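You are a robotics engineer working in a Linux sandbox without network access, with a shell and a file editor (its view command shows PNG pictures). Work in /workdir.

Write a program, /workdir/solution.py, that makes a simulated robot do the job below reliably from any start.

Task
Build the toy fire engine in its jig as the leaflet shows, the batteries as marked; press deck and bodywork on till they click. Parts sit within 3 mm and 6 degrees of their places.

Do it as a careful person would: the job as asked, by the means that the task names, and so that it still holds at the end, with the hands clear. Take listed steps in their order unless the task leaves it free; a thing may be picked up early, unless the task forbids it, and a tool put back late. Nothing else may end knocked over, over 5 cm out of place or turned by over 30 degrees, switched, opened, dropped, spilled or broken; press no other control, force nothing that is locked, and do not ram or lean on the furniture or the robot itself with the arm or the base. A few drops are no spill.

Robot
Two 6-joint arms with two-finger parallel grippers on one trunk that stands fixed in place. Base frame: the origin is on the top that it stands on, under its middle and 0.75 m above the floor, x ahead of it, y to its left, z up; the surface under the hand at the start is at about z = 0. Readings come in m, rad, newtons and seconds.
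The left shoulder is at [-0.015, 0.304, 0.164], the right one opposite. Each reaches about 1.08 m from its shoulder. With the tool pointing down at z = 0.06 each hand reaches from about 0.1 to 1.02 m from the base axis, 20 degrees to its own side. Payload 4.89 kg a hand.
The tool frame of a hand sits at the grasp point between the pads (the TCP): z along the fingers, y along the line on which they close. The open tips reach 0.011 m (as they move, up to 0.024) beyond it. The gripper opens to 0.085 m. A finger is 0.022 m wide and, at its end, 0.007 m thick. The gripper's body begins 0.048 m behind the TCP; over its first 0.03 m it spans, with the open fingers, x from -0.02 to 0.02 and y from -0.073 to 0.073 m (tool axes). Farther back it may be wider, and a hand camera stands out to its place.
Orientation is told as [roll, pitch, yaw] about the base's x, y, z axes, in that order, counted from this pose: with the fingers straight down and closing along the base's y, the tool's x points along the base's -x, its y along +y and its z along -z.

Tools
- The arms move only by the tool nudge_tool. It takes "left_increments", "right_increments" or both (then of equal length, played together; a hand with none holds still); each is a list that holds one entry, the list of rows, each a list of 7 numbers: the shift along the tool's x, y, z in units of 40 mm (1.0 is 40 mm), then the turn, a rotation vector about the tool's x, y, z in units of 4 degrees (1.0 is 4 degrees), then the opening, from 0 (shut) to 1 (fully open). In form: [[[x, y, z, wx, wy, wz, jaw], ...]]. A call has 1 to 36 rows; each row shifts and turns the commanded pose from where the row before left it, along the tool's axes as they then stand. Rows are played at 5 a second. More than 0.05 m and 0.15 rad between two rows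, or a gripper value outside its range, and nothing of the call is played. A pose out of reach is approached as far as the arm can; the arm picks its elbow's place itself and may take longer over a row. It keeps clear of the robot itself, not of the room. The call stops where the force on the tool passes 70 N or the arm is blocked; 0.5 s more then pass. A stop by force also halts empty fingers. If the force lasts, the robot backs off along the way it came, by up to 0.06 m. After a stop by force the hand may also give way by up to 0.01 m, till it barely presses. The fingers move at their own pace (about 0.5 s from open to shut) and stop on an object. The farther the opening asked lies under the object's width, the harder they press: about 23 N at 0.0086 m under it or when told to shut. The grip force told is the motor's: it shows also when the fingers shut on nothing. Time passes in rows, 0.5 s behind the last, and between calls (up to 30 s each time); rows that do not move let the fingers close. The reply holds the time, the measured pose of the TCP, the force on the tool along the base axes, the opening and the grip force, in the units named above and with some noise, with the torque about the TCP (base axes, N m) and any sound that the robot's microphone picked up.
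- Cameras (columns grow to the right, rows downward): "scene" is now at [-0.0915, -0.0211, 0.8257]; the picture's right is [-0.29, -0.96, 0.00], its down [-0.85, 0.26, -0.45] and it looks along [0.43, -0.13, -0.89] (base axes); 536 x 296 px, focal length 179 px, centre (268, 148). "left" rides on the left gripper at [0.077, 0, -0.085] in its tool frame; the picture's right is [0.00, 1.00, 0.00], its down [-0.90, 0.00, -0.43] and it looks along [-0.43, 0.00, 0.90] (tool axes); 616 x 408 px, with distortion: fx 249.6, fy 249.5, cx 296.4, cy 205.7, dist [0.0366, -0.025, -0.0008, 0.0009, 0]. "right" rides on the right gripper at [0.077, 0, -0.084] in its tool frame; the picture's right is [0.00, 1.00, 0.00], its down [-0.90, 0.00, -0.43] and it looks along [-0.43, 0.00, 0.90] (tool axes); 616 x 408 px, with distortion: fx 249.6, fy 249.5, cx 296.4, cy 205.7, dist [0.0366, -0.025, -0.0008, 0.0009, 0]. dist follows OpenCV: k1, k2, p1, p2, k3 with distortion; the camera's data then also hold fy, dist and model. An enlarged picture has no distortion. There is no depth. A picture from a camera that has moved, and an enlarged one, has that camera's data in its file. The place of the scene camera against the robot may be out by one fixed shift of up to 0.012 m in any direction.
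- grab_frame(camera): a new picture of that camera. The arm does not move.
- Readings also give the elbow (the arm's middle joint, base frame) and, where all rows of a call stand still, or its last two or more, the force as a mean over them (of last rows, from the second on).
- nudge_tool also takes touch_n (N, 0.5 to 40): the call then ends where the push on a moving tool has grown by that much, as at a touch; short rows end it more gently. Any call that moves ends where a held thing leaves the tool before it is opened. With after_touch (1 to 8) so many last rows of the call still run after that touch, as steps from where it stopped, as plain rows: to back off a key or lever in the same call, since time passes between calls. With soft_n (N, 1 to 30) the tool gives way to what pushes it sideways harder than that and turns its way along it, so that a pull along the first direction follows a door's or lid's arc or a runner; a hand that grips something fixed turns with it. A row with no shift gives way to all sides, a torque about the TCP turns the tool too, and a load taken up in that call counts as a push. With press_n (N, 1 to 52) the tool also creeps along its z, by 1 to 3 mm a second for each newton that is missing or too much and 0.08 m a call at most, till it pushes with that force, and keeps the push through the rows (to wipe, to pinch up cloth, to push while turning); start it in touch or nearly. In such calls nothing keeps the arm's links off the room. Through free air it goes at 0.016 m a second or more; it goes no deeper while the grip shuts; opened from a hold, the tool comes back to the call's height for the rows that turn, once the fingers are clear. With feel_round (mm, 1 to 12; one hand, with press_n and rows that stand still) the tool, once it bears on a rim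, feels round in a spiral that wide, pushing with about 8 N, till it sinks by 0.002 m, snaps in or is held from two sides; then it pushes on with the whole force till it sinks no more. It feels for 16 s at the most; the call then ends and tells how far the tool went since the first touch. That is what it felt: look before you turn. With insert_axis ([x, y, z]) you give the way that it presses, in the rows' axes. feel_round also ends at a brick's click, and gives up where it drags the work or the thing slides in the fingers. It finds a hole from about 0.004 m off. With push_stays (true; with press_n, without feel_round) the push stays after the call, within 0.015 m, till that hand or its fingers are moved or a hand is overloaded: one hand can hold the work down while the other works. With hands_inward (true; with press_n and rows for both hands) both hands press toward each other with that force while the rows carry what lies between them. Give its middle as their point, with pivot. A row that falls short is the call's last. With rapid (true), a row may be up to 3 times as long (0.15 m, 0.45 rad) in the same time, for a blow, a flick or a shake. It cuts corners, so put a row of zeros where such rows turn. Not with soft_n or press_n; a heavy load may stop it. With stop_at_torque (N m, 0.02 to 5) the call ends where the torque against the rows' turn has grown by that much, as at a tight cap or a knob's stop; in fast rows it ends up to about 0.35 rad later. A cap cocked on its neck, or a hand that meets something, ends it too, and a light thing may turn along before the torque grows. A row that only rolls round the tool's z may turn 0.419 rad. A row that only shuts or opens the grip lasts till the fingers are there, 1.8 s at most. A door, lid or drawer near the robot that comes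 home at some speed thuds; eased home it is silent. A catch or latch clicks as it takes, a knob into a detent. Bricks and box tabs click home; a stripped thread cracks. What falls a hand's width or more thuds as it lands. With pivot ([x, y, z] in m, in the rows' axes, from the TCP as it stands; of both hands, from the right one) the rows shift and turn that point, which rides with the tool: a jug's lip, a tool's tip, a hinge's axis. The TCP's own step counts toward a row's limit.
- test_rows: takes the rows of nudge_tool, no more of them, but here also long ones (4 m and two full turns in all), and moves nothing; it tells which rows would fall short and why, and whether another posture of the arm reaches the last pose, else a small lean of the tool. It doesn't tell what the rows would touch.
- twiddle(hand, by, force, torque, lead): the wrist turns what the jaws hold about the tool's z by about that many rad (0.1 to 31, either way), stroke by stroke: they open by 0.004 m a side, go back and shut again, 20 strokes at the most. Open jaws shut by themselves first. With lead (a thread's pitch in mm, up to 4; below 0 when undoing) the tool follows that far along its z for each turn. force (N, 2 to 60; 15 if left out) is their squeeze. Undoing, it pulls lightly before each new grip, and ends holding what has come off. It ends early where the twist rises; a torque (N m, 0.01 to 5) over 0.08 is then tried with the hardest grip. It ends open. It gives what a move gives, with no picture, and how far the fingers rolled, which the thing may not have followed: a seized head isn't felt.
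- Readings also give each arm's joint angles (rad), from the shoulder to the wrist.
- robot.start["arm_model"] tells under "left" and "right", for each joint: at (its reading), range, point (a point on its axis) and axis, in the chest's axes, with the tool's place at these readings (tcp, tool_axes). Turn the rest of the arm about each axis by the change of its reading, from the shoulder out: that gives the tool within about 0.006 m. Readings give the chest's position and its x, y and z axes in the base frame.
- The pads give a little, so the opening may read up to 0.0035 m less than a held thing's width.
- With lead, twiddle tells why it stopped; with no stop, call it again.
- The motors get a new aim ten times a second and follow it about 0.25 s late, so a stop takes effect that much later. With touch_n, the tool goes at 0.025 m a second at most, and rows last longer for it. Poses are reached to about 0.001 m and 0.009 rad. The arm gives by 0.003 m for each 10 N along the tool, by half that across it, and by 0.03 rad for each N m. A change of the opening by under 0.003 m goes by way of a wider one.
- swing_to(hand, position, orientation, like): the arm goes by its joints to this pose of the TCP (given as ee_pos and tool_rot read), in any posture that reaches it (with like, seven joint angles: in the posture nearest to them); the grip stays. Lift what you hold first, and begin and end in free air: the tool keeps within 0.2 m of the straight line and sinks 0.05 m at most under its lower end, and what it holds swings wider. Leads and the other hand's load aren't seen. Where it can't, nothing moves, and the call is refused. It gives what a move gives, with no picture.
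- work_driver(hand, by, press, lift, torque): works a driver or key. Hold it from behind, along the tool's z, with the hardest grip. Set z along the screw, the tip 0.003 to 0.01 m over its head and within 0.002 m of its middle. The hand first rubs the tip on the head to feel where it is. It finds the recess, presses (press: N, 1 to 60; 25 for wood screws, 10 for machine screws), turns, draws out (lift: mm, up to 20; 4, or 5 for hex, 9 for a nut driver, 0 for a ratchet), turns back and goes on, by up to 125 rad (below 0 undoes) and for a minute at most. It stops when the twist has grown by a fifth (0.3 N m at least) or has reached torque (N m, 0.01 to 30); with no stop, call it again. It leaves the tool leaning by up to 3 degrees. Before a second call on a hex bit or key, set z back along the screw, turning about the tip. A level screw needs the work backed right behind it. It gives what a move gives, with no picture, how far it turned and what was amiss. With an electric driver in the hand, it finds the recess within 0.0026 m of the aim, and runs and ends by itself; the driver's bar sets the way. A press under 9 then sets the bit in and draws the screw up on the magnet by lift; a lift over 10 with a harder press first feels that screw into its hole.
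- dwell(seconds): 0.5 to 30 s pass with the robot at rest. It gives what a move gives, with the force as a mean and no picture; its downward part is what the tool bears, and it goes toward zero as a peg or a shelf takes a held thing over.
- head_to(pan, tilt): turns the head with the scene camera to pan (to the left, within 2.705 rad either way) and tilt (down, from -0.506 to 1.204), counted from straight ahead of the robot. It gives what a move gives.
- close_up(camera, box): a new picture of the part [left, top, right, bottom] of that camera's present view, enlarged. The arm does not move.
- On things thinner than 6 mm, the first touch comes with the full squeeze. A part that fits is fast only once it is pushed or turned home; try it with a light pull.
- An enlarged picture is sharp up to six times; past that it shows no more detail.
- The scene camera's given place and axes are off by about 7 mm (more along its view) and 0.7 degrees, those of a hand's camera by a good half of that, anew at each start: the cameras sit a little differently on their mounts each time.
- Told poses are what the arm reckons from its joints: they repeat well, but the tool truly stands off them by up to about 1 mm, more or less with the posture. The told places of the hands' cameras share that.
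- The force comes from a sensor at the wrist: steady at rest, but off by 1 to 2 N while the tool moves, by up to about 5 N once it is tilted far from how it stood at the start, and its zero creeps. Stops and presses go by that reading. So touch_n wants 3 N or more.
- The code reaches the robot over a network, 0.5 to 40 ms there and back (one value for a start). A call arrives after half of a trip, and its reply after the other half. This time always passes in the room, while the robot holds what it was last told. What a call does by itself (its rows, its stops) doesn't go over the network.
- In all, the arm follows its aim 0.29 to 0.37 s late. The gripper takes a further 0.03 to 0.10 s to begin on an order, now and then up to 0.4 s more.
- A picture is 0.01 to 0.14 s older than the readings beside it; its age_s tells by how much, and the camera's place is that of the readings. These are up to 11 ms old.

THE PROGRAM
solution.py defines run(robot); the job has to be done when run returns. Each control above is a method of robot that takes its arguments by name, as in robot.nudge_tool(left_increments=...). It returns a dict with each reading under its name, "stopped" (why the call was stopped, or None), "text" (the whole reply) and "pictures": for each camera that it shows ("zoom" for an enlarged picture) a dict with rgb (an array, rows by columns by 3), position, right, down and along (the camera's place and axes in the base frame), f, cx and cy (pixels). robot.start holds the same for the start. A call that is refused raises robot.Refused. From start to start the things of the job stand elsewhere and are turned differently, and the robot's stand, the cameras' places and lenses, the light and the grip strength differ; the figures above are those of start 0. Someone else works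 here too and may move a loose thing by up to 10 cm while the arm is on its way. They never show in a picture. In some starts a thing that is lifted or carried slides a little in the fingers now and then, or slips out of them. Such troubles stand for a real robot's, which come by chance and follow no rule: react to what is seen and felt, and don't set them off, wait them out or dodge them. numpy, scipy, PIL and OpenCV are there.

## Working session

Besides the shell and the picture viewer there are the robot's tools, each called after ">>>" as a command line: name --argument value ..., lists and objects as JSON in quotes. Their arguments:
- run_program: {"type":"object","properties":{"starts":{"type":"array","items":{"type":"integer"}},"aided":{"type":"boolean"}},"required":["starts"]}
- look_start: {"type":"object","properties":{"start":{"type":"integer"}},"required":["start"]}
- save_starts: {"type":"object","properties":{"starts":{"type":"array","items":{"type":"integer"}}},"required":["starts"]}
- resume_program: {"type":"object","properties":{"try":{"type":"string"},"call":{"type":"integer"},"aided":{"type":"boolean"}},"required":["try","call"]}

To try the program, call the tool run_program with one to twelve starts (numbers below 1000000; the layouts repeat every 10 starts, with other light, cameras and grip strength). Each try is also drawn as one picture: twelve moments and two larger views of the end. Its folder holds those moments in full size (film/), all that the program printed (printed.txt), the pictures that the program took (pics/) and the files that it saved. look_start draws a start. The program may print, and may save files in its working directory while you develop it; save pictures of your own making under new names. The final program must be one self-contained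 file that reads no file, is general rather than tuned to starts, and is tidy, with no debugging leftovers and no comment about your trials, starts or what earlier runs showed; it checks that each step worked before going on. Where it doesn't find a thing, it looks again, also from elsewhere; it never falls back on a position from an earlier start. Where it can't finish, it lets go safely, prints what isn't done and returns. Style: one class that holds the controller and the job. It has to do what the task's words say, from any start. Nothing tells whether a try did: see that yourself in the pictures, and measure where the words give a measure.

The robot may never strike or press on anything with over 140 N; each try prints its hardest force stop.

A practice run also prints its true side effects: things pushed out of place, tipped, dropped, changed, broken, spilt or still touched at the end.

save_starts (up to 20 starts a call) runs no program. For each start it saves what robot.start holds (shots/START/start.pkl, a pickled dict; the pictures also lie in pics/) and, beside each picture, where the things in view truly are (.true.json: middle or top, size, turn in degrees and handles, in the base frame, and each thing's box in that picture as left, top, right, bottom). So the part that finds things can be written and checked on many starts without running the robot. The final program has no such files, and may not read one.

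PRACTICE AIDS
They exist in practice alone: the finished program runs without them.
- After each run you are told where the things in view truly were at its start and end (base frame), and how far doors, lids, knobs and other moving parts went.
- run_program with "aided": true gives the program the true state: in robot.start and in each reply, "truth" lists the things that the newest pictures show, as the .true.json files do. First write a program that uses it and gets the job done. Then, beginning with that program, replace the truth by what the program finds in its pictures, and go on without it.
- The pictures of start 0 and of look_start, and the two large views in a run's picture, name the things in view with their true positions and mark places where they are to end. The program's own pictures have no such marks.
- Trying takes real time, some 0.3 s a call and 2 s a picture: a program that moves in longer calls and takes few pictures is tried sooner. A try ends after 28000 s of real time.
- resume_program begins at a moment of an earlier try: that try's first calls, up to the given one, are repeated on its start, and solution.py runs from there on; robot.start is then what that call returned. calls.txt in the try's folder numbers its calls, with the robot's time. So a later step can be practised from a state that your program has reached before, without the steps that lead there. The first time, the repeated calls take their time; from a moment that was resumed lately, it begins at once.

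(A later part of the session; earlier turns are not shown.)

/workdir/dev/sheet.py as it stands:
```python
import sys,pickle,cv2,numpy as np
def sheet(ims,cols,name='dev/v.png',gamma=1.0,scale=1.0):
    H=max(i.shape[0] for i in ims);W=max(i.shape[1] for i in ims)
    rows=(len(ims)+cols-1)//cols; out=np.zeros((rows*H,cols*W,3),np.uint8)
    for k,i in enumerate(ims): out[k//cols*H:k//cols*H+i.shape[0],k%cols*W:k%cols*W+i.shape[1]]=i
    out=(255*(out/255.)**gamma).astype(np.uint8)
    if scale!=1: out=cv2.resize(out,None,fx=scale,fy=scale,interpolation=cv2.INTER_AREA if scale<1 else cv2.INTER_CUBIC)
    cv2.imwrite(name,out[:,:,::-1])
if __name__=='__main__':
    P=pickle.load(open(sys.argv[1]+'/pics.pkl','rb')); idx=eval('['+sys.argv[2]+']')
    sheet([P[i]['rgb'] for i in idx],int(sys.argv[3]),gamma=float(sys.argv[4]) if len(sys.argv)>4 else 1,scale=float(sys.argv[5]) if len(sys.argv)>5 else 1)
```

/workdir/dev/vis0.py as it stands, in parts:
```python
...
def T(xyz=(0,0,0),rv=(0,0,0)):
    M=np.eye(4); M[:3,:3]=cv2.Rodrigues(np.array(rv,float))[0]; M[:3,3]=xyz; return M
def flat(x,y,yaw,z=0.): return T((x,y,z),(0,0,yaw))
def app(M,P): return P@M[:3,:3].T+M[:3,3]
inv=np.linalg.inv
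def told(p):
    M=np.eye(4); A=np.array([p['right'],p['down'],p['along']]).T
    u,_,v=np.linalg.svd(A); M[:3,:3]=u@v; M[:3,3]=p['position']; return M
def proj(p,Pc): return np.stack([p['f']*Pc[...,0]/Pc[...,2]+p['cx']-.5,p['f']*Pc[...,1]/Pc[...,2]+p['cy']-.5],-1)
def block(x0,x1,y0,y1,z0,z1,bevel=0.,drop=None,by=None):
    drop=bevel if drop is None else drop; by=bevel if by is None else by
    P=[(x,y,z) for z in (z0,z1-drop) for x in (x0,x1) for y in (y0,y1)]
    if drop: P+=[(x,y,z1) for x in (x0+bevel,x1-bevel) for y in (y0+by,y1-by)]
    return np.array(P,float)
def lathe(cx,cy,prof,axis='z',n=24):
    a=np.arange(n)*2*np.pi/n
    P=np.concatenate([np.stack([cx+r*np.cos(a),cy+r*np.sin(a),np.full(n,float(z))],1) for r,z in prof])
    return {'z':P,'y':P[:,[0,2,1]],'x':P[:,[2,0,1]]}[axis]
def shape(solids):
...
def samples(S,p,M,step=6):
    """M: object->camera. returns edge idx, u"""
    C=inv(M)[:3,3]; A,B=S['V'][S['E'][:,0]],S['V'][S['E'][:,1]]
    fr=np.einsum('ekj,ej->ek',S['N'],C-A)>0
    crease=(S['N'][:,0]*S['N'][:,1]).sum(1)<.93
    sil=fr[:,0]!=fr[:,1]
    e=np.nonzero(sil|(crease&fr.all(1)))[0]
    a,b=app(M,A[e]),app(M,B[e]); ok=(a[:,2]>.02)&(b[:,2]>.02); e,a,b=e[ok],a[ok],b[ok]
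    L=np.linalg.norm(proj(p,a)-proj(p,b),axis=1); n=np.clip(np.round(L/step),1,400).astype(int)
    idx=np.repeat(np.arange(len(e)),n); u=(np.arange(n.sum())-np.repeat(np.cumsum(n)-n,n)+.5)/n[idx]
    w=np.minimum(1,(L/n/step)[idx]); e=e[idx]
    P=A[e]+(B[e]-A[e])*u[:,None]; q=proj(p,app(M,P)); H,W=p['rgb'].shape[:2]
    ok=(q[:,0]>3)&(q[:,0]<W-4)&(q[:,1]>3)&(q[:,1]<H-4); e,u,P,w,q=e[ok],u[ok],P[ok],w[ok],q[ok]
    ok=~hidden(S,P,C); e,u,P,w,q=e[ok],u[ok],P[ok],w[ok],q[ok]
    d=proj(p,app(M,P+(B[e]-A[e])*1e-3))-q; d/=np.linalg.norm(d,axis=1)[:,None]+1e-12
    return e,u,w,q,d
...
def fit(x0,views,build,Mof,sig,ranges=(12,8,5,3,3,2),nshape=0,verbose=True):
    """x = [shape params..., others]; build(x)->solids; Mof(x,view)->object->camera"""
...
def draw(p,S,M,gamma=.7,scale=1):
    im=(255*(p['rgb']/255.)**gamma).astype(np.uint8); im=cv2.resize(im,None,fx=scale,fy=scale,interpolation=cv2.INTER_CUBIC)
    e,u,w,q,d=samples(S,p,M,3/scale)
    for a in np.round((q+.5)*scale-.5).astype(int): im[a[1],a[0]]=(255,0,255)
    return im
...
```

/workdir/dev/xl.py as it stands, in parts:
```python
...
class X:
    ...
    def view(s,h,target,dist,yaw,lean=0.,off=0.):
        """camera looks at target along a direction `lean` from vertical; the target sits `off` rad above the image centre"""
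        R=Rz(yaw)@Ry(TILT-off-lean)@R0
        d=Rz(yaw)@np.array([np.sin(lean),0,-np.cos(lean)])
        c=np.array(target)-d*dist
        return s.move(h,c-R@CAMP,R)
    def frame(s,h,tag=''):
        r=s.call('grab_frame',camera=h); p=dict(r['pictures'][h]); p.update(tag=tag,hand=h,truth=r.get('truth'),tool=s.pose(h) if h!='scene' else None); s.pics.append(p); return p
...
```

View /workdir/dev/v.png

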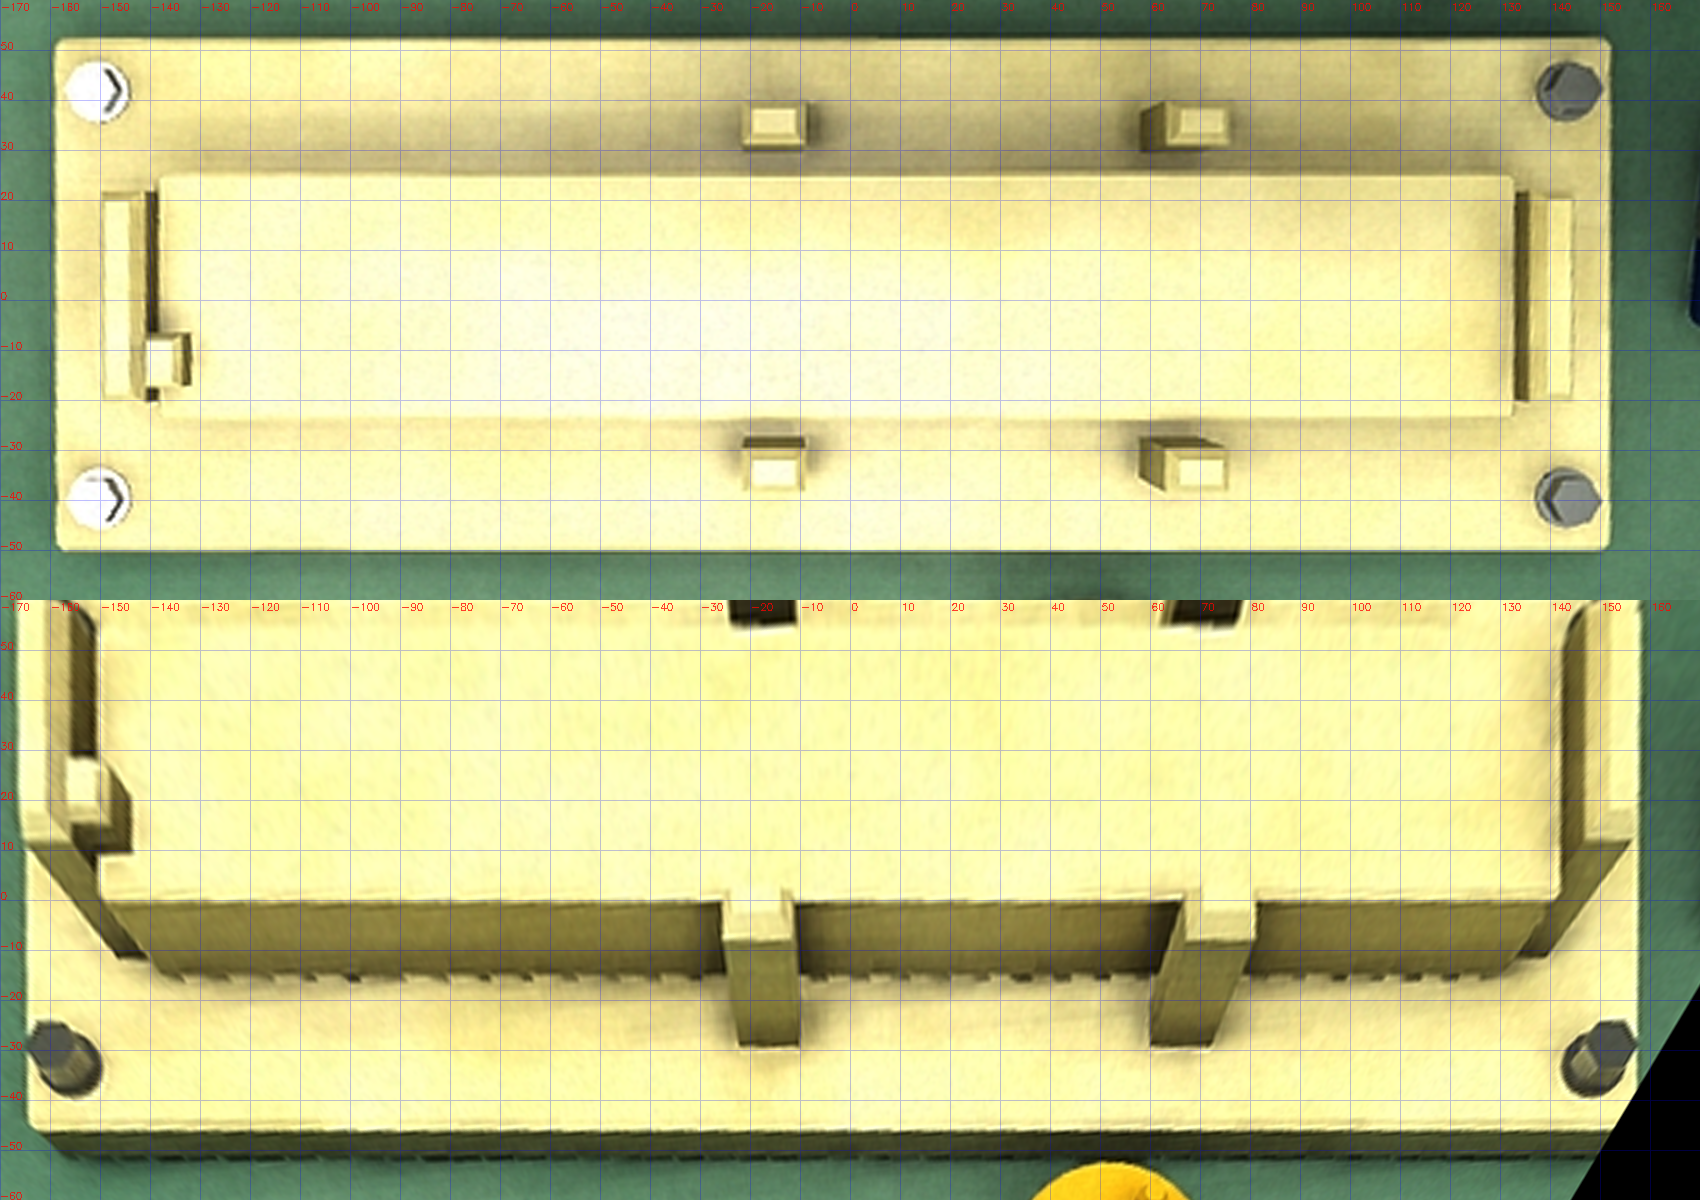

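```bash
cd /workdir; cat > dev/t2.py <<'E'
import sys; sys.path.insert(0,'dev')
from vis0 import *; from sheet import sheet
P=pickle.load(open('runs/005_start3/pics.pkl','rb'))
names='L W H bl bw bh g1 g2 gl gy0 gy1 gh e0 e1 ew eh k0 k1 ky0 ky1 kh bx by'.split()
s0=[155,51,4,128,23,16,-12,67,6,28.5,36.5,20,131,139,20,20,-130,-124,-17,-7,20,146,41]
def build(x):
    L,W,H,bl,bw,bh,g1,g2,gl,gy0,gy1,gh,e0,e1,ew,eh,k0,k1,ky0,ky1,kh,bx,by=x[:len(names)]
    S=[block(-L,L,-W,W,0,H),block(-bl,bl,-bw,bw,H,bh),block(e0,e1,-ew,ew,H,eh),block(-e1,-e0,-ew,ew,H,eh),block(k0,k1,ky0,ky1,bh,kh)]
    for g in(g1,g2): S+=[block(g-gl,g+gl,gy0,gy1,H,gh),block(g-gl,g+gl,-gy1,-gy0,H,gh)]
    S+=[lathe(a*bx,b*by,[(6,H),(6,H+1)]) for a in(-1,1) for b in(-1,1)]
    return S
n=len(names)
def Mof(x,p):
    x=x[n:]; c=x[3:9] if p['hand']=='right' else x[9:15]
    return inv(told(p)@T(c[:3],c[3:]))@flat(*x[:3])
V=[P[i] for i in (0,3,6,9,12,52,53,54,55,56)]
x0=np.array(s0+[.282,.019,-np.pi/2]+[0]*12,float)
cs=[.02,.02,.05]+([.004]*3+[.007]*3)*2
x,_=fit(x0,V,build,Mof,[1e-3]*n+cs,(16,12,10,8,6),n)
x,_=fit(x,V,build,Mof,[3]*n+cs,(8,6,5,4,3,3),n)
V+= [P[i] for i in (1,2,4,5,7,8,10,11,13,14)]
x,sd=fit(x,V,build,Mof,[3]*n+cs,(6,5,4,3,3),n)
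print(dict(zip(names,np.round(x[:n],2).tolist()))); print(np.round(x[n:]*1000,2)); print(np.round(sd[n:]*1000,2))
pickle.dump(x[n:],open('dev/cal5.pkl','wb'))
S=shape(build(x))
sheet([draw(P[i],S,Mof(x,P[i]),1.5) for i in (1,2,7,8,10,11)],3)
E
time python3 dev/t2.py
```

```text
med |res| px per view [0.62, 0.76, 1.45, 0.5, 2.48, 1.72, 0.46, 1.14, 0.67, 0.94]
med |res| px per view [0.46, 0.42, 1.26, 0.43, 1.0, 0.19, 0.2, 0.33, 0.18, 0.33]
med |res| px per view [0.63, 0.52, 0.98, 0.3, 0.92, 0.47, 0.3, 0.54, 0.25, 0.76, 1.04, 0.65, 0.57, 0.62, 0.49, 0.49, 0.4, 0.28, 1.24, 1.47]
{'L': 158.21, 'W': 51.85, 'H': 7.62, 'bl': 131.56, 'bw': 23.79, 'bh': 21.86, 'g1': -12.34, 'g2': 68.48, 'gl': 5.6, 'gy0': 28.68, 'gy1': 37.13, 'gh': 26.5, 'e0': 131.19, 'e1': 139.63, 'ew': 19.95, 'eh': 27.48, 'k0': -130.09, 'k1': -125.75, 'ky0': -16.32, 'ky1': -7.4, 'kh': 24.99, 'bx': 149.36, 'by': 41.21}
[ 2.75620e+02  1.91000e+01 -1.55919e+03  9.40000e-01 -1.59000e+00
 -5.97000e+00  1.33900e+01  7.45000e+00 -8.77000e+00  9.00000e-01
  2.74000e+00 -1.87000e+00 -1.00000e-02  9.72000e+00 -5.15000e+00]
[0.03 0.04 0.51 0.12 0.15 0.67 0.3  0.46 0.35 0.21 0.25 0.66 0.72 0.7
 0.53]
real	0m2.077s
user	0m3.470s
sys	0m0.219s
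```

View /workdir/dev/v.png

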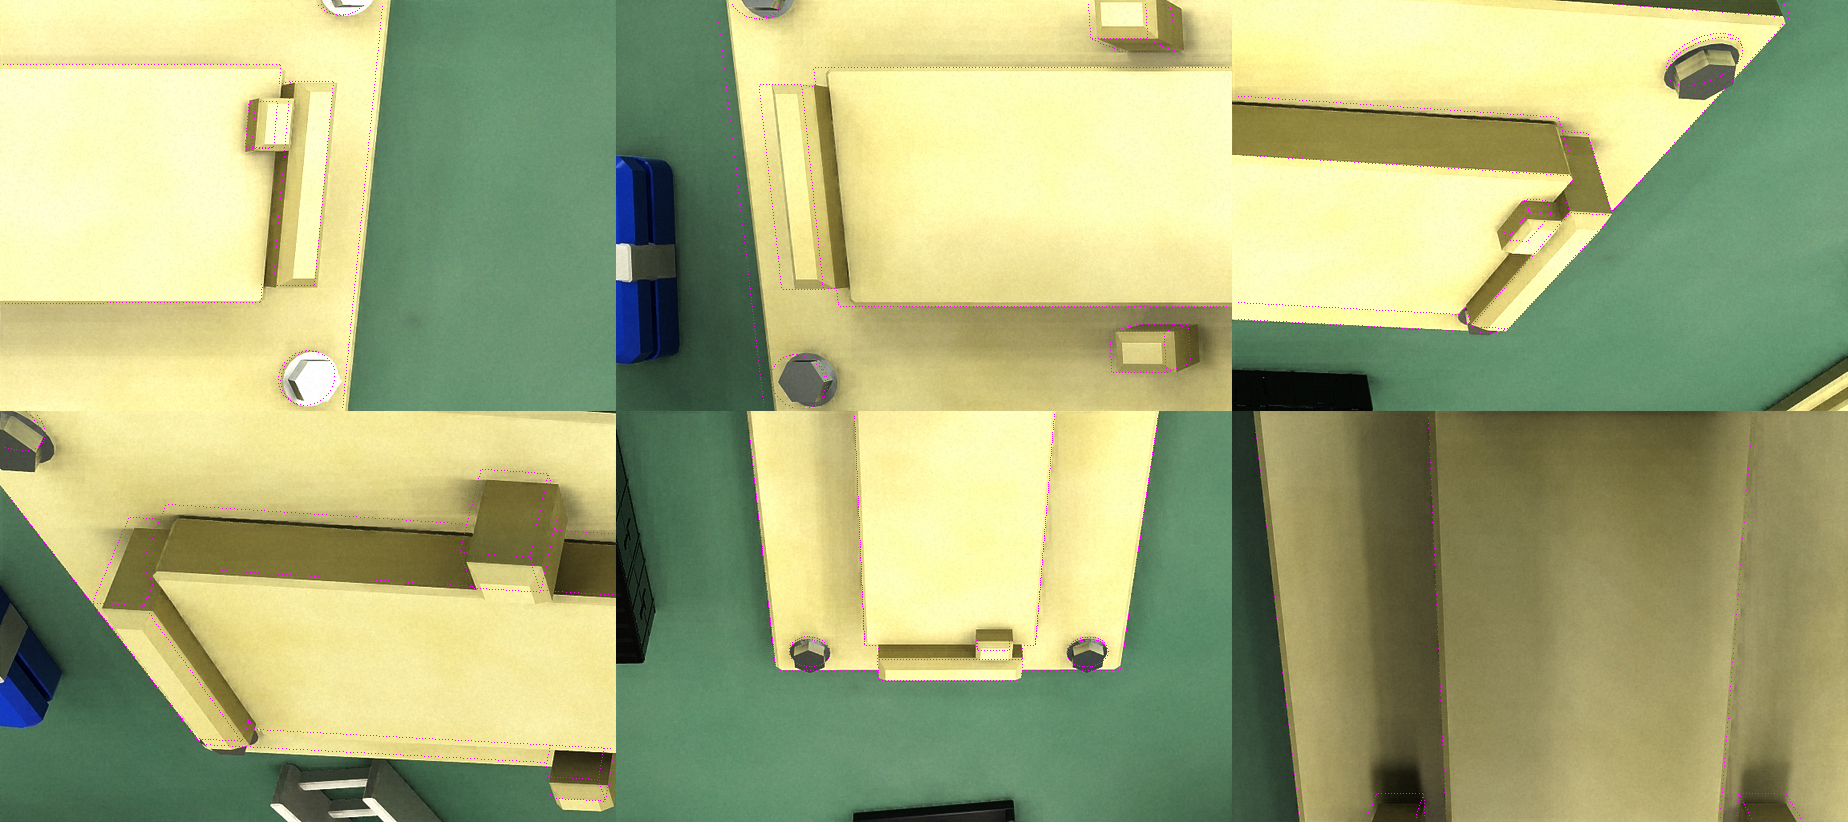

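```bash
cd /workdir; cat > dev/t2.py <<'E'
import sys; sys.path.insert(0,'dev')
from vis0 import *; from sheet import sheet
P=pickle.load(open('runs/005_start3/pics.pkl','rb'))
D=dict(L=156,W=51,H=6,bl=130,bw=23,bh=20,g1=-12,g2=68,gl=6,gy0=28.5,gy1=36.5,gh=26,e0=130.5,e1=138.5,ew=20,eh=27,k0=-130,k1=-124,ky0=-17,ky1=-7,kh=25,bx=147,by=42,c=.6,gb=2,gd=2.5,eb=1.5,br=6)
names=list(D); s0=list(D.values())
def build(x):
    globals().update(zip(names,x))
    S=[block(-L,L,-W,W,0,H,c),block(-bl,bl,-bw,bw,H,bh,c),block(k0,k1,ky0,ky1,bh,kh)]
    for s in(1,-1):
        b=block(e0,e1,-ew,ew,H,eh,eb,gd); b[8:,0]=[e0+gb+1]*2+[e1]*2; S.append(b*[s,1,1])
        for g in(g1,g2):
            b=block(g-gl,g+gl,gy0,gy1,H,gh,eb,gd); b[8:,1]=[gy0+gb+1,gy1]*2; S.append(b*[1,s,1])
    S+=[lathe(a*bx,b*by,[(br,H),(br,H+1)]) for a in(-1,1) for b in(-1,1)]
    return S
n=len(names)
for i in range(15): P[i]['g']=i//3
for i in range(52,57): P[i]['g']=i-47
def Mof(x,p):
    x=x[n:]; c=x[3:9] if p['hand']=='right' else x[9:15]; v=x[15+6*p['g']:21+6*p['g']]
    return inv(told(p)@T(c[:3],c[3:])@T(v[:3],v[3:]))@flat(*x[:3])
V=[P[i] for i in (0,3,6,9,12,52,53,54,55,56)]
x0=np.array(s0+[.278,.019,-1.56]+[0]*72,float)
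cs=[.02,.02,.05]+([.04]*3+[.07]*3)*2
x,_=fit(x0,V,build,Mof,[1e-3]*n+cs+([.004]*3+[.01]*3)*10,(16,12,10,8,6),n)
x,_=fit(x,V,build,Mof,[1]*n+cs+([.004]*3+[.01]*3)*10,(8,6,5,4,3,3),n)
V+= [P[i] for i in (1,2,4,5,7,8,10,11,13,14)]
x,sd=fit(x,V,build,Mof,[1]*n+cs+([.004]*3+[.01]*3)*10,(10,8,6,5,4,3,3),n)
# refit hand-eye and scale to the free per-view poses
from scipy.optimize import least_squares
G=[P[i] for i in (1,4,7,10,13,52,53,54,55,56)]
Ms=[inv(Mof(x,p)) for p in G]
def res(y):
    r=[]
    for p,M in zip(G,Ms):
        M=M.copy(); M[:3,3]*=y[15]; c=y[3:9] if p['hand']=='right' else y[9:15]
        A=told(p)@T(c[:3],c[3:]); B=flat(*y[:3])@M; E=A@inv(B); j=np.array([y[0],y[1],0])
        r+=[*(app(E,j)-j)*1000,*(cv2.Rodrigues(E[:3,:3])[0].ravel()*200)]
    return np.array(r)
y=least_squares(res,np.r_[x[n:n+15],1]).x
print(np.round(y*1000,2)); print(np.round(res(y).reshape(-1,6),2))
print(dict(zip(names,np.round(x[:n]*y[15],2).tolist())))
pickle.dump(y,open('dev/cal5.pkl','wb'))
S=shape(build(x))
sheet([draw(P[i],S,Mof(x,P[i]),1.5) for i in (1,2,7,8,10,11)],3)
E
time python3 dev/t2.py
```

```text
med |res| px per view [0.68, 0.57, 1.28, 0.53, 1.44, 0.65, 0.51, 0.93, 0.42, 0.84]
med |res| px per view [0.11, 0.21, 0.47, 0.1, 0.78, 0.14, 0.13, 0.13, 0.13, 0.13]
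med |res| px per view [0.53, 0.2, 0.46, 0.26, 0.83, 0.14, 0.15, 0.13, 0.14, 0.15, 0.1, 0.15, 0.07, 0.06, 0.92, 0.84, 0.05, 0.1, 0.63, 0.22]
[ 2.79020e+02  2.17700e+01 -1.57348e+03  3.00000e-02 -1.34200e+01
  6.72000e+01  9.49000e+00  1.44000e+00  8.94000e+00  2.15000e+00
 -1.39600e+01  6.96000e+01 -1.80000e+00  7.40000e-01  3.52000e+00
  7.52950e+02]
[[  1.79  -0.34  -1.08   0.84   0.1   -1.18]
 [ -1.62   5.14   2.68   0.76   2.95  -1.31]
 [  3.59   0.23   1.51   1.71 -10.44   0.34]
 [ -0.1   -3.56   3.42  -0.45  -3.82  -0.82]
 [ -3.02  -0.51  -5.98  -6.03  -7.13   2.69]
 [ -1.79  -0.28  -0.66  -0.64   0.4    0.22]
 [ -1.03  -0.44   1.4   -0.78   0.56   0.24]
 [  3.03  -0.16  -1.49  -0.21  -1.    -0.18]
 [ -1.06   0.18   1.44   0.2   -0.03   0.27]
 [  0.2   -0.26   1.14  -0.26   0.25  -0.28]]
{'L': 117.8, 'W': 38.74, 'H': 5.21, 'bl': 97.45, 'bw': 17.57, 'bh': 15.57, 'g1': -9.02, 'g2': 50.76, 'gl': 4.35, 'gy0': 21.43, 'gy1': 27.15, 'gh': 19.86, 'e0': 97.94, 'e1': 102.97, 'ew': 14.96, 'eh': 21.02, 'k0': -97.88, 'k1': -94.26, 'ky0': -12.48, 'ky1': -4.99, 'kh': 18.77, 'bx': 111.59, 'by': 30.95, 'c': -0.0, 'gb': 0.63, 'gd': 2.18, 'eb': -0.26, 'br': 4.05}
real	0m6.237s
user	0m11.415s
sys	0m0.289s
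```

View /workdir/dev/v.png

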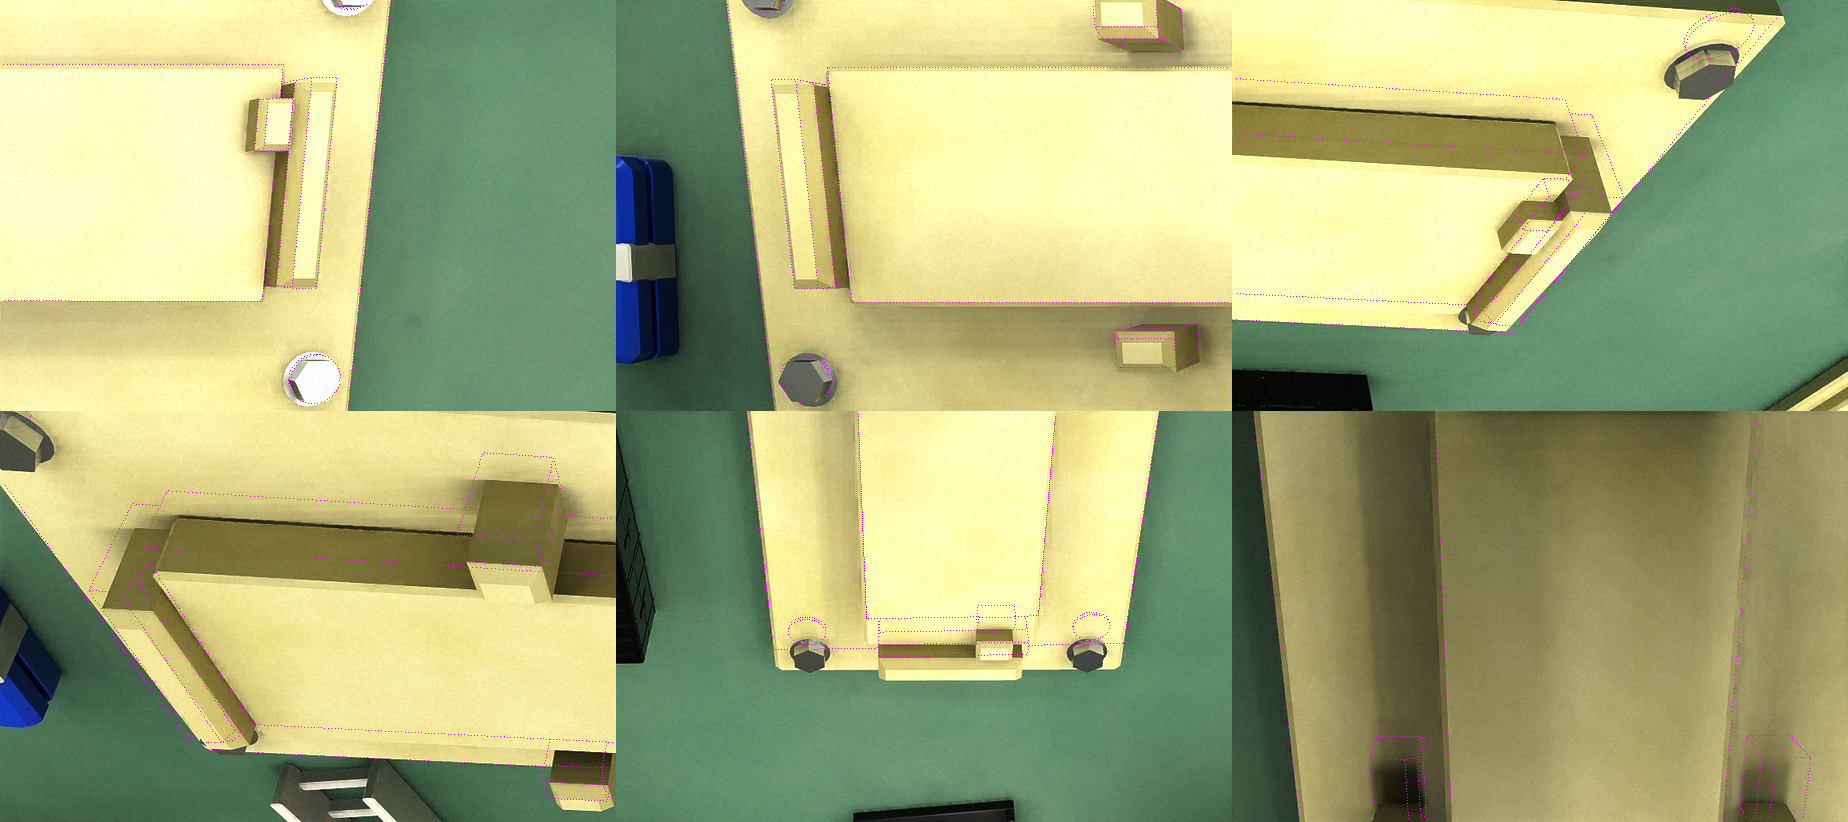

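```bash
cd /workdir; python3 - <<'E'
s=open('dev/t2.py').read()
a=s.index("x,_=fit(x0,V"); b=s.index("# refit")
s=s[:a]+'''
def masked(p):
    q=dict(p); q.pop('img',None); f=p['rgb'].astype(float); m=((f[...,0]>.85*f[...,1])&(f[...,2]<.93*f[...,0])&(f[...,2]>.4*f[...,0])).astype(np.uint8)
    m=cv2.morphologyEx(m,cv2.MORPH_OPEN,np.ones((3,3)))
    nn,l,st,_=cv2.connectedComponentsWithStats(m); k=1+st[1:,4].argmax(); h=cv2.convexHull(cv2.findNonZero((l==k).astype(np.uint8)))
    im=np.zeros_like(p['rgb']); cv2.fillConvexPoly(im,h,(255,255,255)); q['rgb']=im; return q
VM=[masked(p) for p in V]
pl=lambda x:[block(-x[0],x[0],-x[1],x[1],0,x[2])]
x,_=fit(x0,VM,pl,Mof,[1e-3]*n+cs+[1e-5]*60,(30,25,20,15,10,8,6),n)
print(np.round(x[n:n+15]*1000,2))
sg=np.array([1.]*n); sg[0]=1e-3; sg[names.index('c')]=.02; sg[names.index('eb')]=.05
x,_=fit(x,V,build,Mof,list(sg)+cs+([.0005]*3+[.002]*3)*10,(6,5,4,3,3),n)
V+= [P[i] for i in (1,2,4,5,7,8,10,11,13,14)]
x,sd=fit(x,V,build,Mof,list(sg)+cs+([.002]*3+[.005]*3)*10,(10,8,6,5,4,3,3),n)
'''+s[b:]
s=s.replace("    return np.array(r)","    return np.array(r+[(y[15]-1)*1e4]+[0]*5)")
open('dev/t2.py','w').write(s)
E
time python3 dev/t2.py
```

```text
med |res| px per view [0.25, 0.28, 2.73, 0.51, 2.41, 0.31, 0.26, 2.46, 0.28, 0.83]
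[ 2.75920e+02  2.33400e+01 -1.58068e+03  2.15000e+00 -4.97000e+00
  4.65000e+00  8.89000e+00 -1.89000e+00  1.06000e+01  3.97000e+00
  1.10000e-01  1.23200e+01  2.96000e+00 -5.04000e+00  1.04400e+01]
med |res| px per view [0.27, 0.28, 0.48, 0.26, 0.31, 0.3, 0.28, 0.41, 0.26, 0.25]
med |res| px per view [0.58, 0.2, 0.28, 0.31, 0.31, 0.25, 0.15, 0.23, 0.16, 0.22, 0.21, 0.35, 0.35, 0.37, 0.36, 0.25, 0.5, 0.42, 0.59, 0.32]
[ 2.75830e+02  2.19000e+01 -1.56988e+03  1.85000e+00 -4.15000e+00
  7.20000e-01  1.01400e+01  1.94000e+00 -6.50000e-01  2.42000e+00
  3.60000e-01  6.01000e+00 -1.28000e+00  2.90000e+00  1.20000e+00
  1.00000e+03]
[[-0.81  0.3  -0.42  0.08 -0.14  0.05]
 [-0.14  0.84  0.02  0.98 -1.08 -0.39]
 [ 0.12  0.5   0.58 -0.13 -0.36  0.3 ]
 [ 0.1   0.6   0.05  0.83 -0.84  0.3 ]
 [-0.26  0.74  0.22  0.28 -0.55 -0.15]
 [-0.12 -0.81 -0.03 -0.46  0.15  0.11]
 [-0.05 -0.41 -0.09 -0.55  0.19  0.15]
 [ 0.37 -0.34  0.11 -0.38 -0.92 -0.27]
 [ 0.16 -0.53  0.21  0.14 -0.24  0.22]
 [ 0.62 -0.89  0.03 -0.43 -0.14 -0.33]
 [ 0.    0.    0.    0.    0.    0.  ]]
{'L': 156.0, 'W': 50.67, 'H': 7.06, 'bl': 129.42, 'bw': 23.17, 'bh': 20.64, 'g1': -9.74, 'g2': 68.28, 'gl': 5.88, 'gy0': 27.86, 'gy1': 35.95, 'gh': 26.23, 'e0': 129.32, 'e1': 142.72, 'ew': 19.6, 'eh': 26.42, 'k0': -131.36, 'k1': -127.15, 'ky0': -17.25, 'ky1': -6.82, 'kh': 28.31, 'bx': 148.16, 'by': 43.44, 'c': 0.13, 'gb': 7.31, 'gd': 0.38, 'eb': 1.48, 'br': 7.31}
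real	0m5.283s
user	0m9.586s
sys	0m0.314s
```

```bash
cd /workdir; cat > src/a_geom.py <<'E'
import itertools

import cv2
import numpy as np
from numpy.linalg import inv, norm
from scipy.spatial import ConvexHull

MM = 1e-3
PI = np.pi


# ---------------------------------------------------------------- poses (4 x 4 matrices)

def pose(xyz=(0, 0, 0), turn=(0, 0, 0)):
    m = np.eye(4)
    m[:3, :3] = cv2.Rodrigues(np.array(turn, float))[0]
    m[:3, 3] = xyz
    return m


def flat(x=0., y=0., z=0., yaw=0.):
    return pose((x, y, z), (0, 0, yaw))


def moved(m, points):
    return np.asarray(points) @ m[:3, :3].T + m[:3, 3]


def turn_of(m):
    return cv2.Rodrigues(np.ascontiguousarray(m[:3, :3]))[0].ravel()


def yaw_of(m):
    """Heading of a part or of the tool, told by its y axis."""
    return np.arctan2(-m[0, 1], m[1, 1])


def wrap(angle):
    return (angle + PI) % (2 * PI) - PI


def shifted(m, xyz):
    return pose(xyz) @ m


# ---------------------------------------------------------------- shapes from convex solids (mm)

def block(x0, x1, y0, y1, z0, z1, bevel=0., drop=None):
    """A box; its top edges are bevelled inward by bevel (one figure, or one for each side)."""
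    b = np.broadcast_to(bevel, 4)
    drop = b.max() if drop is None else drop
    points = list(itertools.product((x0, x1), (y0, y1), (z0, z1 - drop)))
    if drop:
        points += itertools.product((x0 + b[0], x1 - b[1]), (y0 + b[2], y1 - b[3]), (z1,))
    return np.array(points, float)


def rounded(x0, x1, y0, y1, z0, z1, c):
    """A box with all its edges chamfered by c."""
    corners = np.array(list(itertools.product((x0, x1), (y0, y1), (z0, z1))), float)
    inward = np.sign(corners.mean(0) - corners) * c
    return np.concatenate([corners + inward * (1 - axis) for axis in np.eye(3)])


def lathe(a, b, profile, axis='z', sides=24):
    """A turned solid round an axis through (a, b), from its (radius, height) profile."""
    t = np.arange(sides) * 2 * PI / sides
    points = np.concatenate([np.stack([a + r * np.cos(t), b + r * np.sin(t), np.full(sides, float(h))], 1)
                             for r, h in profile])
    return points[:, {'z': [0, 1, 2], 'y': [0, 2, 1], 'x': [2, 0, 1]}[axis]]


def peg(x, y, z0, z1, radius, tip=1.):
    return lathe(x, y, [(radius, z0), (radius, z1 - 1.5 * tip), (radius - tip, z1)], sides=18)


def mirrored(solid, x=False, y=False):
    return [solid * (sx, sy, 1) for sx in (1, -1)[:1 + x] for sy in (1, -1)[:1 + y]]


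def shape(*groups):
    """Faces and edges of a thing, from (colour, [solid, ...]) groups."""
    corners, edges, flanks, planes, first, colours = [], [], [], [], [], []
    for colour, solids in groups:
        for points in solids:
            hull = ConvexHull(points)
            eq = hull.equations
            offset = sum(map(len, corners))
            for i, (triangle, beside) in enumerate(zip(hull.simplices, hull.neighbors)):
                for j in range(3):
                    if beside[j] > i and eq[i, :3] @ eq[beside[j], :3] < .9999:
                        edges.append(np.delete(triangle, j) + offset)
                        flanks.append((eq[i, :3], eq[beside[j], :3]))
            faces = eq[np.unique(np.round(eq, 4) + 0., axis=0, return_index=True)[1]]
            first.append(sum(map(len, planes)))
            planes.append(faces * (1, 1, 1, MM))
            colours += [colour] * len(faces)
            corners.append(points * MM)
    return dict(solids=corners, corners=np.concatenate(corners), edges=np.array(edges), flanks=np.array(flanks),
                planes=np.concatenate(planes), first=np.array(first), colours=np.array(colours, float))


E
cat > src/c_vision.py <<'E'
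# ---------------------------------------------------------------- fitting shapes to pictures

def tone(rgb):
    """Brightness and two hues on a log scale, so that steps do not depend on exposure or colour cast."""
    mix = np.array([[.33, 1.4, 0], [.34, -1.4, -.7], [.33, 0, .7]], np.float32)
    return np.log(np.asarray(rgb, np.float32) + 16) @ mix


def project(view, points):
    """Pixels of points given in the camera's frame."""
    return view['f'] * points[..., :2] / np.maximum(points[..., 2:], 1e-3) + view['centre']


def rays(view, pixels):
    xy = (np.asarray(pixels, float) - view['centre']) / view['f']
    return np.concatenate([xy, np.ones_like(xy[..., :1])], -1)


def cast(camera, scene, directions):
    """Depth and expected colour along rays of the camera, in a scene of (shape, pose) on the mat."""
    depth = np.full(len(directions), np.inf)
    colour = np.tile(np.array(MAT, float), (len(directions), 1))
    for body, place in scene:
        local = inv(place) @ camera
        planes = body['planes']
        way = directions @ local[:3, :3].T
        shade = .55 + .45 * np.clip(planes[:, :3] @ place[2, :3], -.3, 1)
        for solid, a, b in zip(body['solids'], body['first'], [*body['first'][1:], len(planes)]):
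            seen = (solid - local[:3, 3]) @ local[:3, :3]
            seen = seen[:, :2] / np.maximum(seen[:, 2:], 1e-3)
            near = np.flatnonzero(((directions[:, :2] >= seen.min(0)) & (directions[:, :2] <= seen.max(0))).all(1))
            if not len(near):
                continue
            slope = way[near] @ planes[a:b, :3].T + 1e-12
            t = -(planes[a:b, :3] @ local[:3, 3] + planes[a:b, 3]) / slope
            entry = np.where(slope < 0, t, -1)
            face, entry = entry.argmax(1) + a, entry.max(1)
            hit = (entry > 0) & (entry < np.where(slope > 0, t, np.inf).min(1)) & (entry < depth[near])
            depth[near[hit]] = entry[hit]
            colour[near[hit]] = body['colours'][face[hit]] * shade[face[hit], None]
    return depth, colour


def visible_edges(view, camera, body, place, others=(), spacing=5., width=.8):
    """Points on the edges that the camera should see, each with its direction and its expected colour step."""
    to_camera = inv(camera) @ place
    a, b = body['corners'][body['edges'].T]
    facing = np.einsum('ekj,ej->ek', body['flanks'], inv(to_camera)[:3, 3] - a) > 0
    sharp = body['flanks'].prod(1).sum(1) < .92
    edge = np.flatnonzero((facing[:, 0] != facing[:, 1]) | (sharp & facing.all(1)))
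    ends = project(view, moved(to_camera, [a[edge], b[edge]]))
    length = norm(ends[1] - ends[0], axis=1) + 1e-9
    count = np.clip(np.round(length / spacing), 1, 300).astype(int)
    of = np.repeat(np.arange(len(edge)), count)
    along = (np.arange(len(of)) - (np.cumsum(count) - count)[of] + .5) / count[of]
    points = a[edge[of]] + (b - a)[edge[of]] * along[:, None]
    seen = moved(to_camera, points)
    pixels = project(view, seen)
    inside = (seen[:, 2] > .03) & ((pixels > 3) & (pixels < np.array(view['rgb'].shape[1::-1]) - 4)).all(1)
    of, along, points, seen, pixels = (v[inside] for v in (of, along, points, seen, pixels))
    across = ((ends[1] - ends[0]) / length[:, None])[of] @ np.array([[0, 1], [-1, 0]])
    sides = np.concatenate([pixels + k * width * across for k in (-1, 0, 1)])
    depth, colour = cast(camera, [(body, place), *others], rays(view, sides))
    colour = tone(colour).reshape(3, -1, 3)
    step = colour[2] - colour[0]
    contrast = norm(step, axis=1)
    keep = (depth.reshape(3, -1)[1] > seen[:, 2] - .3 * MM) & (contrast > .15)
    weight = np.minimum(1, length / count / spacing)[of] * np.minimum(1, contrast / .5)
    found = dict(edge=edge[of], along=along, points=points, pixels=pixels, across=across, weight=weight,
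                 step=step / (contrast[:, None] + 1e-9), contrast=contrast)
    return {key: value[keep] for key, value in found.items()}


def edge_profiles(view, edges, reach):
    """How strongly the picture steps as expected, at each whole pixel from -reach to reach across the edges."""
    if 'tone' not in view:
        view['tone'] = cv2.GaussianBlur(tone(view['rgb']), (0, 0), .7)
    offsets = np.arange(-reach - 1, reach + 2)
    lengthwise = edges['across'] @ np.array([[0, 1], [-1, 0]])
    total = 0
    for k in (-1.5, 0, 1.5):
        xy = ((edges['pixels'] + k * lengthwise)[:, None] + offsets[:, None] * edges['across'][:, None])
        total = total + cv2.remap(view['tone'], xy.astype(np.float32), None, cv2.INTER_LINEAR,
                                  borderMode=cv2.BORDER_REPLICATE)
    return np.einsum('nkc,nc->nk', total[:, 2:] - total[:, :-2], edges['step']) / 3


def edge_offsets(view, edges, reach):
    """For each edge point, how far off (pixels) the matching step lies and how clear it is (0 to 1)."""
    g = edge_profiles(view, edges, reach + 1)
    offsets = np.arange(-reach, reach + 1)
    left, mid, right = g[:, :-2], g[:, 1:-1], g[:, 2:]
    clear = np.where((mid >= left) & (mid > right) & (mid > .04), mid / (np.abs(mid) + .15), 0)
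    at = np.arange(len(g)), (clear * np.exp(-(offsets / reach) ** 2)).argmax(1)
    fraction = .5 * (left - right)[at] / np.minimum((left - 2 * mid + right)[at], -1e-6)
    return offsets[at[1]] + np.clip(fraction, -1, 1), clear[at]


E
cat > dev/mfit.py <<'E'
"""offline shape measurement"""
import sys,pickle; sys.path.insert(0,'/workdir/dev')
from sheet import sheet
exec(open('/workdir/src/a_geom.py').read())
MAT=(105,150,122)
CREAM,GREY,DARK,BLACK,RED,YELLOW,ORANGE,BLUE,WHITE,GREEN,STEEL=(240,232,175),(150,152,158),(85,83,84),(38,38,38),(195,38,38),(230,195,45),(225,115,45),(35,70,200),(222,222,216),(28,125,82),(150,150,150)
exec(open('/workdir/src/c_vision.py').read())
def told(p):
    M=np.eye(4); A=np.array([p['right'],p['down'],p['along']]).T
    u,_,v=np.linalg.svd(A); M[:3,:3]=u@v; M[:3,3]=p['position']; return M
def load(run):
    P=pickle.load(open(f'/workdir/runs/{run}/pics.pkl','rb'))
    for p in P: p['centre']=np.array([p['cx'],p['cy']])-.5; p['told']=told(p)
    return P
def P6(v): return pose(v[:3],v[3:6])
def sfit(x0,views,build,Mof,sig,ranges,nshape,verbose=True,prior=None):
    """Mof(x,view)->(camera,place)"""
    x=np.array(x0,float); sig=np.array(sig,float); x0=x.copy() if prior is None else prior
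    cor=lambda x:np.concatenate([s for c,g in build(x) for s in g])*MM
    for R in ranges:
        S=shape(*build(x)); eps=np.where(np.arange(len(x))<nshape,1e-2,1e-5); I=np.eye(len(x))
        Vs=[cor(x+eps[k]*I[k]) for k in range(nshape)]
        JJ,rr,ww,vi=[],[],[],[]
        for iv,p in enumerate(views):
            C,W=Mof(x,p); M=inv(C)@W; e=visible_edges(p,C,S,W)
            if not len(e['edge']): continue
            off,c=edge_offsets(p,e,R); J=[]; u=e['along'][:,None]; E=S['edges'][e['edge']]
            for k in range(len(x)):
                if k<nshape: Q=moved(M,Vs[k][E[:,0]]*(1-u)+Vs[k][E[:,1]]*u)
                else: C2,W2=Mof(x+eps[k]*I[k],p); Q=moved(inv(C2)@W2,e['points'])
                J.append(((project(p,Q)-e['pixels'])*e['across']).sum(1)/eps[k])
            JJ.append(np.array(J).T); rr.append(off); ww.append(e['weight']*c); vi+=[iv]*len(off)
        J,r,w=np.concatenate(JJ),np.concatenate(rr),np.concatenate(ww); dx=np.zeros(len(x))
        for it in range(6):
            k=w/(1+((r-J@dx)/(R*.5))**2)**2
            H=J.T@(J*k[:,None])+np.diag(1/sig**2); dx=np.linalg.solve(H,J.T@(k*r)-(x-x0)/sig**2)
        x+=dx
    res=r-J@dx; vi=np.array(vi)
    if verbose: print('med|res|',[round(float(np.median(np.abs(res[(vi==i)&(w>0)]))),2) for i in np.unique(vi)])
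    return x
def draw(p,S,C,W,gamma=.7,scale=1,others=()):
    im=(255*(p['rgb']/255.)**gamma).astype(np.uint8); im=cv2.resize(im,None,fx=scale,fy=scale,interpolation=cv2.INTER_CUBIC)
    e=visible_edges(p,C,S,W,others,3/scale)
    for a in np.round((e['pixels']+.5)*scale-.5).astype(int): im[a[1],a[0]]=(255,0,255)
    return im
def ortho(p,M,z,x0,x1,y0,y1,k,gamma=.7,tick=10,plane='z'):
    X,Y=np.meshgrid(x0+(np.arange(int((x1-x0)*k))+.5)/k,y1-(np.arange(int((y1-y0)*k))+.5)/k)
    Z=np.full_like(X,z); P=np.stack({'z':[X,Y,Z],'y':[X,Z,Y],'x':[Z,X,Y]}[plane],-1)
    q=project(p,moved(M,P*MM)).astype(np.float32)
    im=cv2.remap((255*(p['rgb']/255.)**gamma).astype(np.uint8),q[...,0],q[...,1],cv2.INTER_CUBIC)
    ov=im.copy()
    for x in range(int(np.ceil(x0/tick))*tick,int(x1),tick):
        cv2.line(ov,(int((x-x0)*k),0),(int((x-x0)*k),im.shape[0]),(0,0,255),1); cv2.putText(im,str(x),(int((x-x0)*k)+1,10),0,.35,(255,255,0))
    for y in range(int(np.ceil(y0/tick))*tick,int(y1),tick):
        cv2.line(ov,(0,int((y1-y)*k)),(im.shape[1],int((y1-y)*k)),(0,0,255),1); cv2.putText(im,str(y),(0,int((y1-y)*k)-1),0,.35,(255,255,0))
    return cv2.addWeighted(im,.8,ov,.2,0)
E
cat > dev/t2.py <<'E'
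import sys; sys.path.insert(0,'dev')
from mfit import *
P=load('005_start3')
D=dict(L=156,W=51,H=6,bl=129,bw=23,bh=20,g1=-12,g2=68,gl=6,gy0=28.5,gy1=36.5,gh=27,e0=130.5,e1=138.5,ew=20,eh=27,k0=-130,k1=-124,ky0=-17,ky1=-7,kh=26,bx=147,by=42,c=1,c2=.5,gb=3,gd=3,eb=1.5,br=6,hr=5,hh=4.5)
names=list(D); s0=list(D.values())
def build(x):
    globals().update(zip(names,x))
    S=[block(-L,L,-W,W,0,H,c),block(-bl,bl,-bw,bw,H,bh,c2),block(k0,k1,ky0,ky1,bh,kh,(0,eb,eb,eb),gd)]
    S+=mirrored(block(e0,e1,-ew,ew,H,eh,(gb,0,eb,eb),gd),x=True)
    for g in(g1,g2): S+=mirrored(block(g-gl,g+gl,gy0,gy1,H,gh,(eb,eb,gb,0),gd),y=True)
    B=[s for a in(-1,1) for b in(-1,1) for s in (lathe(a*bx,b*by,[(br,H),(br,H+1)]),lathe(a*bx,b*by,[(hr,H),(hr,H+hh)],sides=6))]
    return [(CREAM,S),(STEEL,B)]
n=len(names)
for i in range(15): P[i]['g']=i//3
for i in range(52,57): P[i]['g']=i-47
def Mof(x,p):
    x=x[n:]; c=x[3:9] if p['hand']=='right' else x[9:15]; v=x[15+6*p['g']:21+6*p['g']]
    return p['told']@P6(c)@P6(v),flat(x[0],x[1],0,x[2])
V=[P[i] for i in (0,3,6,9,12,52,53,54,55,56)]
x0=np.array(s0+[.276,.021,-1.57]+[.002,-.004,0,.01,0,0, .002,0,.004,0,0,0]+[0]*60,float)
cs=[.02,.02,.05]+([.01]*3+[.02]*3)*2
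x=sfit(x0,V,build,Mof,[1e-3]*n+cs+([.0003]*3+[.001]*3)*10,(12,10,8,6,5),n)
sg=np.array([.5]*n); sg[0]=1e-3
x=sfit(x,V,build,Mof,list(sg)+cs+([.0005]*3+[.002]*3)*10,(6,5,4,3,3),n)
V+= [P[i] for i in (1,2,4,5,7,8,10,11,13,14)]
x=sfit(x,V,build,Mof,list(sg)+cs+([.002]*3+[.005]*3)*10,(10,8,6,5,4,3,3),n)
from scipy.optimize import least_squares
G=[P[i] for i in (1,4,7,10,13,52,53,54,55,56)]
Ms=[inv(Mof(x,p)[1])@Mof(x,p)[0] for p in G]
def res(y):
    r=[]
    for p,M in zip(G,Ms):
        c=y[3:9] if p['hand']=='right' else y[9:15]
        A=p['told']@P6(c); B=flat(y[0],y[1],0,y[2])@M; E=A@inv(B); j=np.array([y[0],y[1],0])
        r+=[*(moved(E,j)-j)*1000,*(turn_of(E)*200)]
    return np.array(r)
y=least_squares(res,x[n:n+15]).x
print(np.round(y*1000,2)); print(np.round(res(y).reshape(-1,6),2))
print(dict(zip(names,np.round(x[:n],2).tolist())))
pickle.dump(y,open('dev/cal5.pkl','wb'))
S=shape(*build(x))
sheet([draw(P[i],S,*Mof(x,P[i]),1.5) for i in (1,2,7,8,10,13)],3)
E
time python3 dev/t2.py
```

```text
med|res| [0.57, 0.54, 0.73, 0.55, 0.51, 0.66, 0.6, 0.66, 0.48, 0.53]
med|res| [0.12, 0.08, 0.11, 0.06, 0.15, 0.15, 0.08, 0.11, 0.08, 0.15]
med|res| [0.22, 0.13, 0.26, 0.09, 0.24, 0.12, 0.09, 0.12, 0.1, 0.18, 0.23, 0.2, 0.16, 0.25, 0.25, 0.26, 0.11, 0.05, 0.18, 0.2]
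[ 2.75630e+02  1.98300e+01 -1.57172e+03  1.75000e+00 -5.22000e+00
 -1.92000e+00  7.01000e+00  1.69000e+00  8.50000e-01  2.72000e+00
 -2.90000e-01  3.65000e+00 -3.53000e+00  1.58000e+00  2.62000e+00]
[[-1.05  0.54  0.6   0.36  0.02  0.11]
 [-0.08  0.53 -0.56 -0.09 -0.34 -0.37]
 [ 0.45  0.34  0.5  -0.15 -0.09  0.05]
 [ 0.16  0.49  0.28  0.08 -0.41  0.11]
 [-0.49  0.79 -0.02  0.   -0.17  0.08]
 [-0.48 -0.79  0.29 -0.54  0.49  0.15]
 [ 0.09 -0.45 -0.19 -0.18  0.04  0.08]
 [ 0.84 -0.31  0.18 -0.14 -0.32 -0.11]
 [ 0.27 -0.26  0.36 -0.21 -0.1   0.2 ]
 [ 0.31 -0.88 -0.03 -0.57  0.06 -0.29]]
{'L': 156.0, 'W': 51.39, 'H': 7.18, 'bl': 128.78, 'bw': 23.96, 'bh': 19.94, 'g1': -11.82, 'g2': 67.04, 'gl': 5.88, 'gy0': 28.27, 'gy1': 36.7, 'gh': 25.34, 'e0': 128.96, 'e1': 137.17, 'ew': 19.75, 'eh': 25.64, 'k0': -130.0, 'k1': -122.54, 'ky0': -16.63, 'ky1': -6.99, 'kh': 24.88, 'bx': 146.1, 'by': 40.45, 'c': 1.59, 'c2': 0.0, 'gb': 3.15, 'gd': 0.68, 'eb': -0.14, 'br': 5.75, 'hr': 5.0, 'hh': 4.0}
real	0m4.955s
user	0m6.808s
sys	0m0.347s
```

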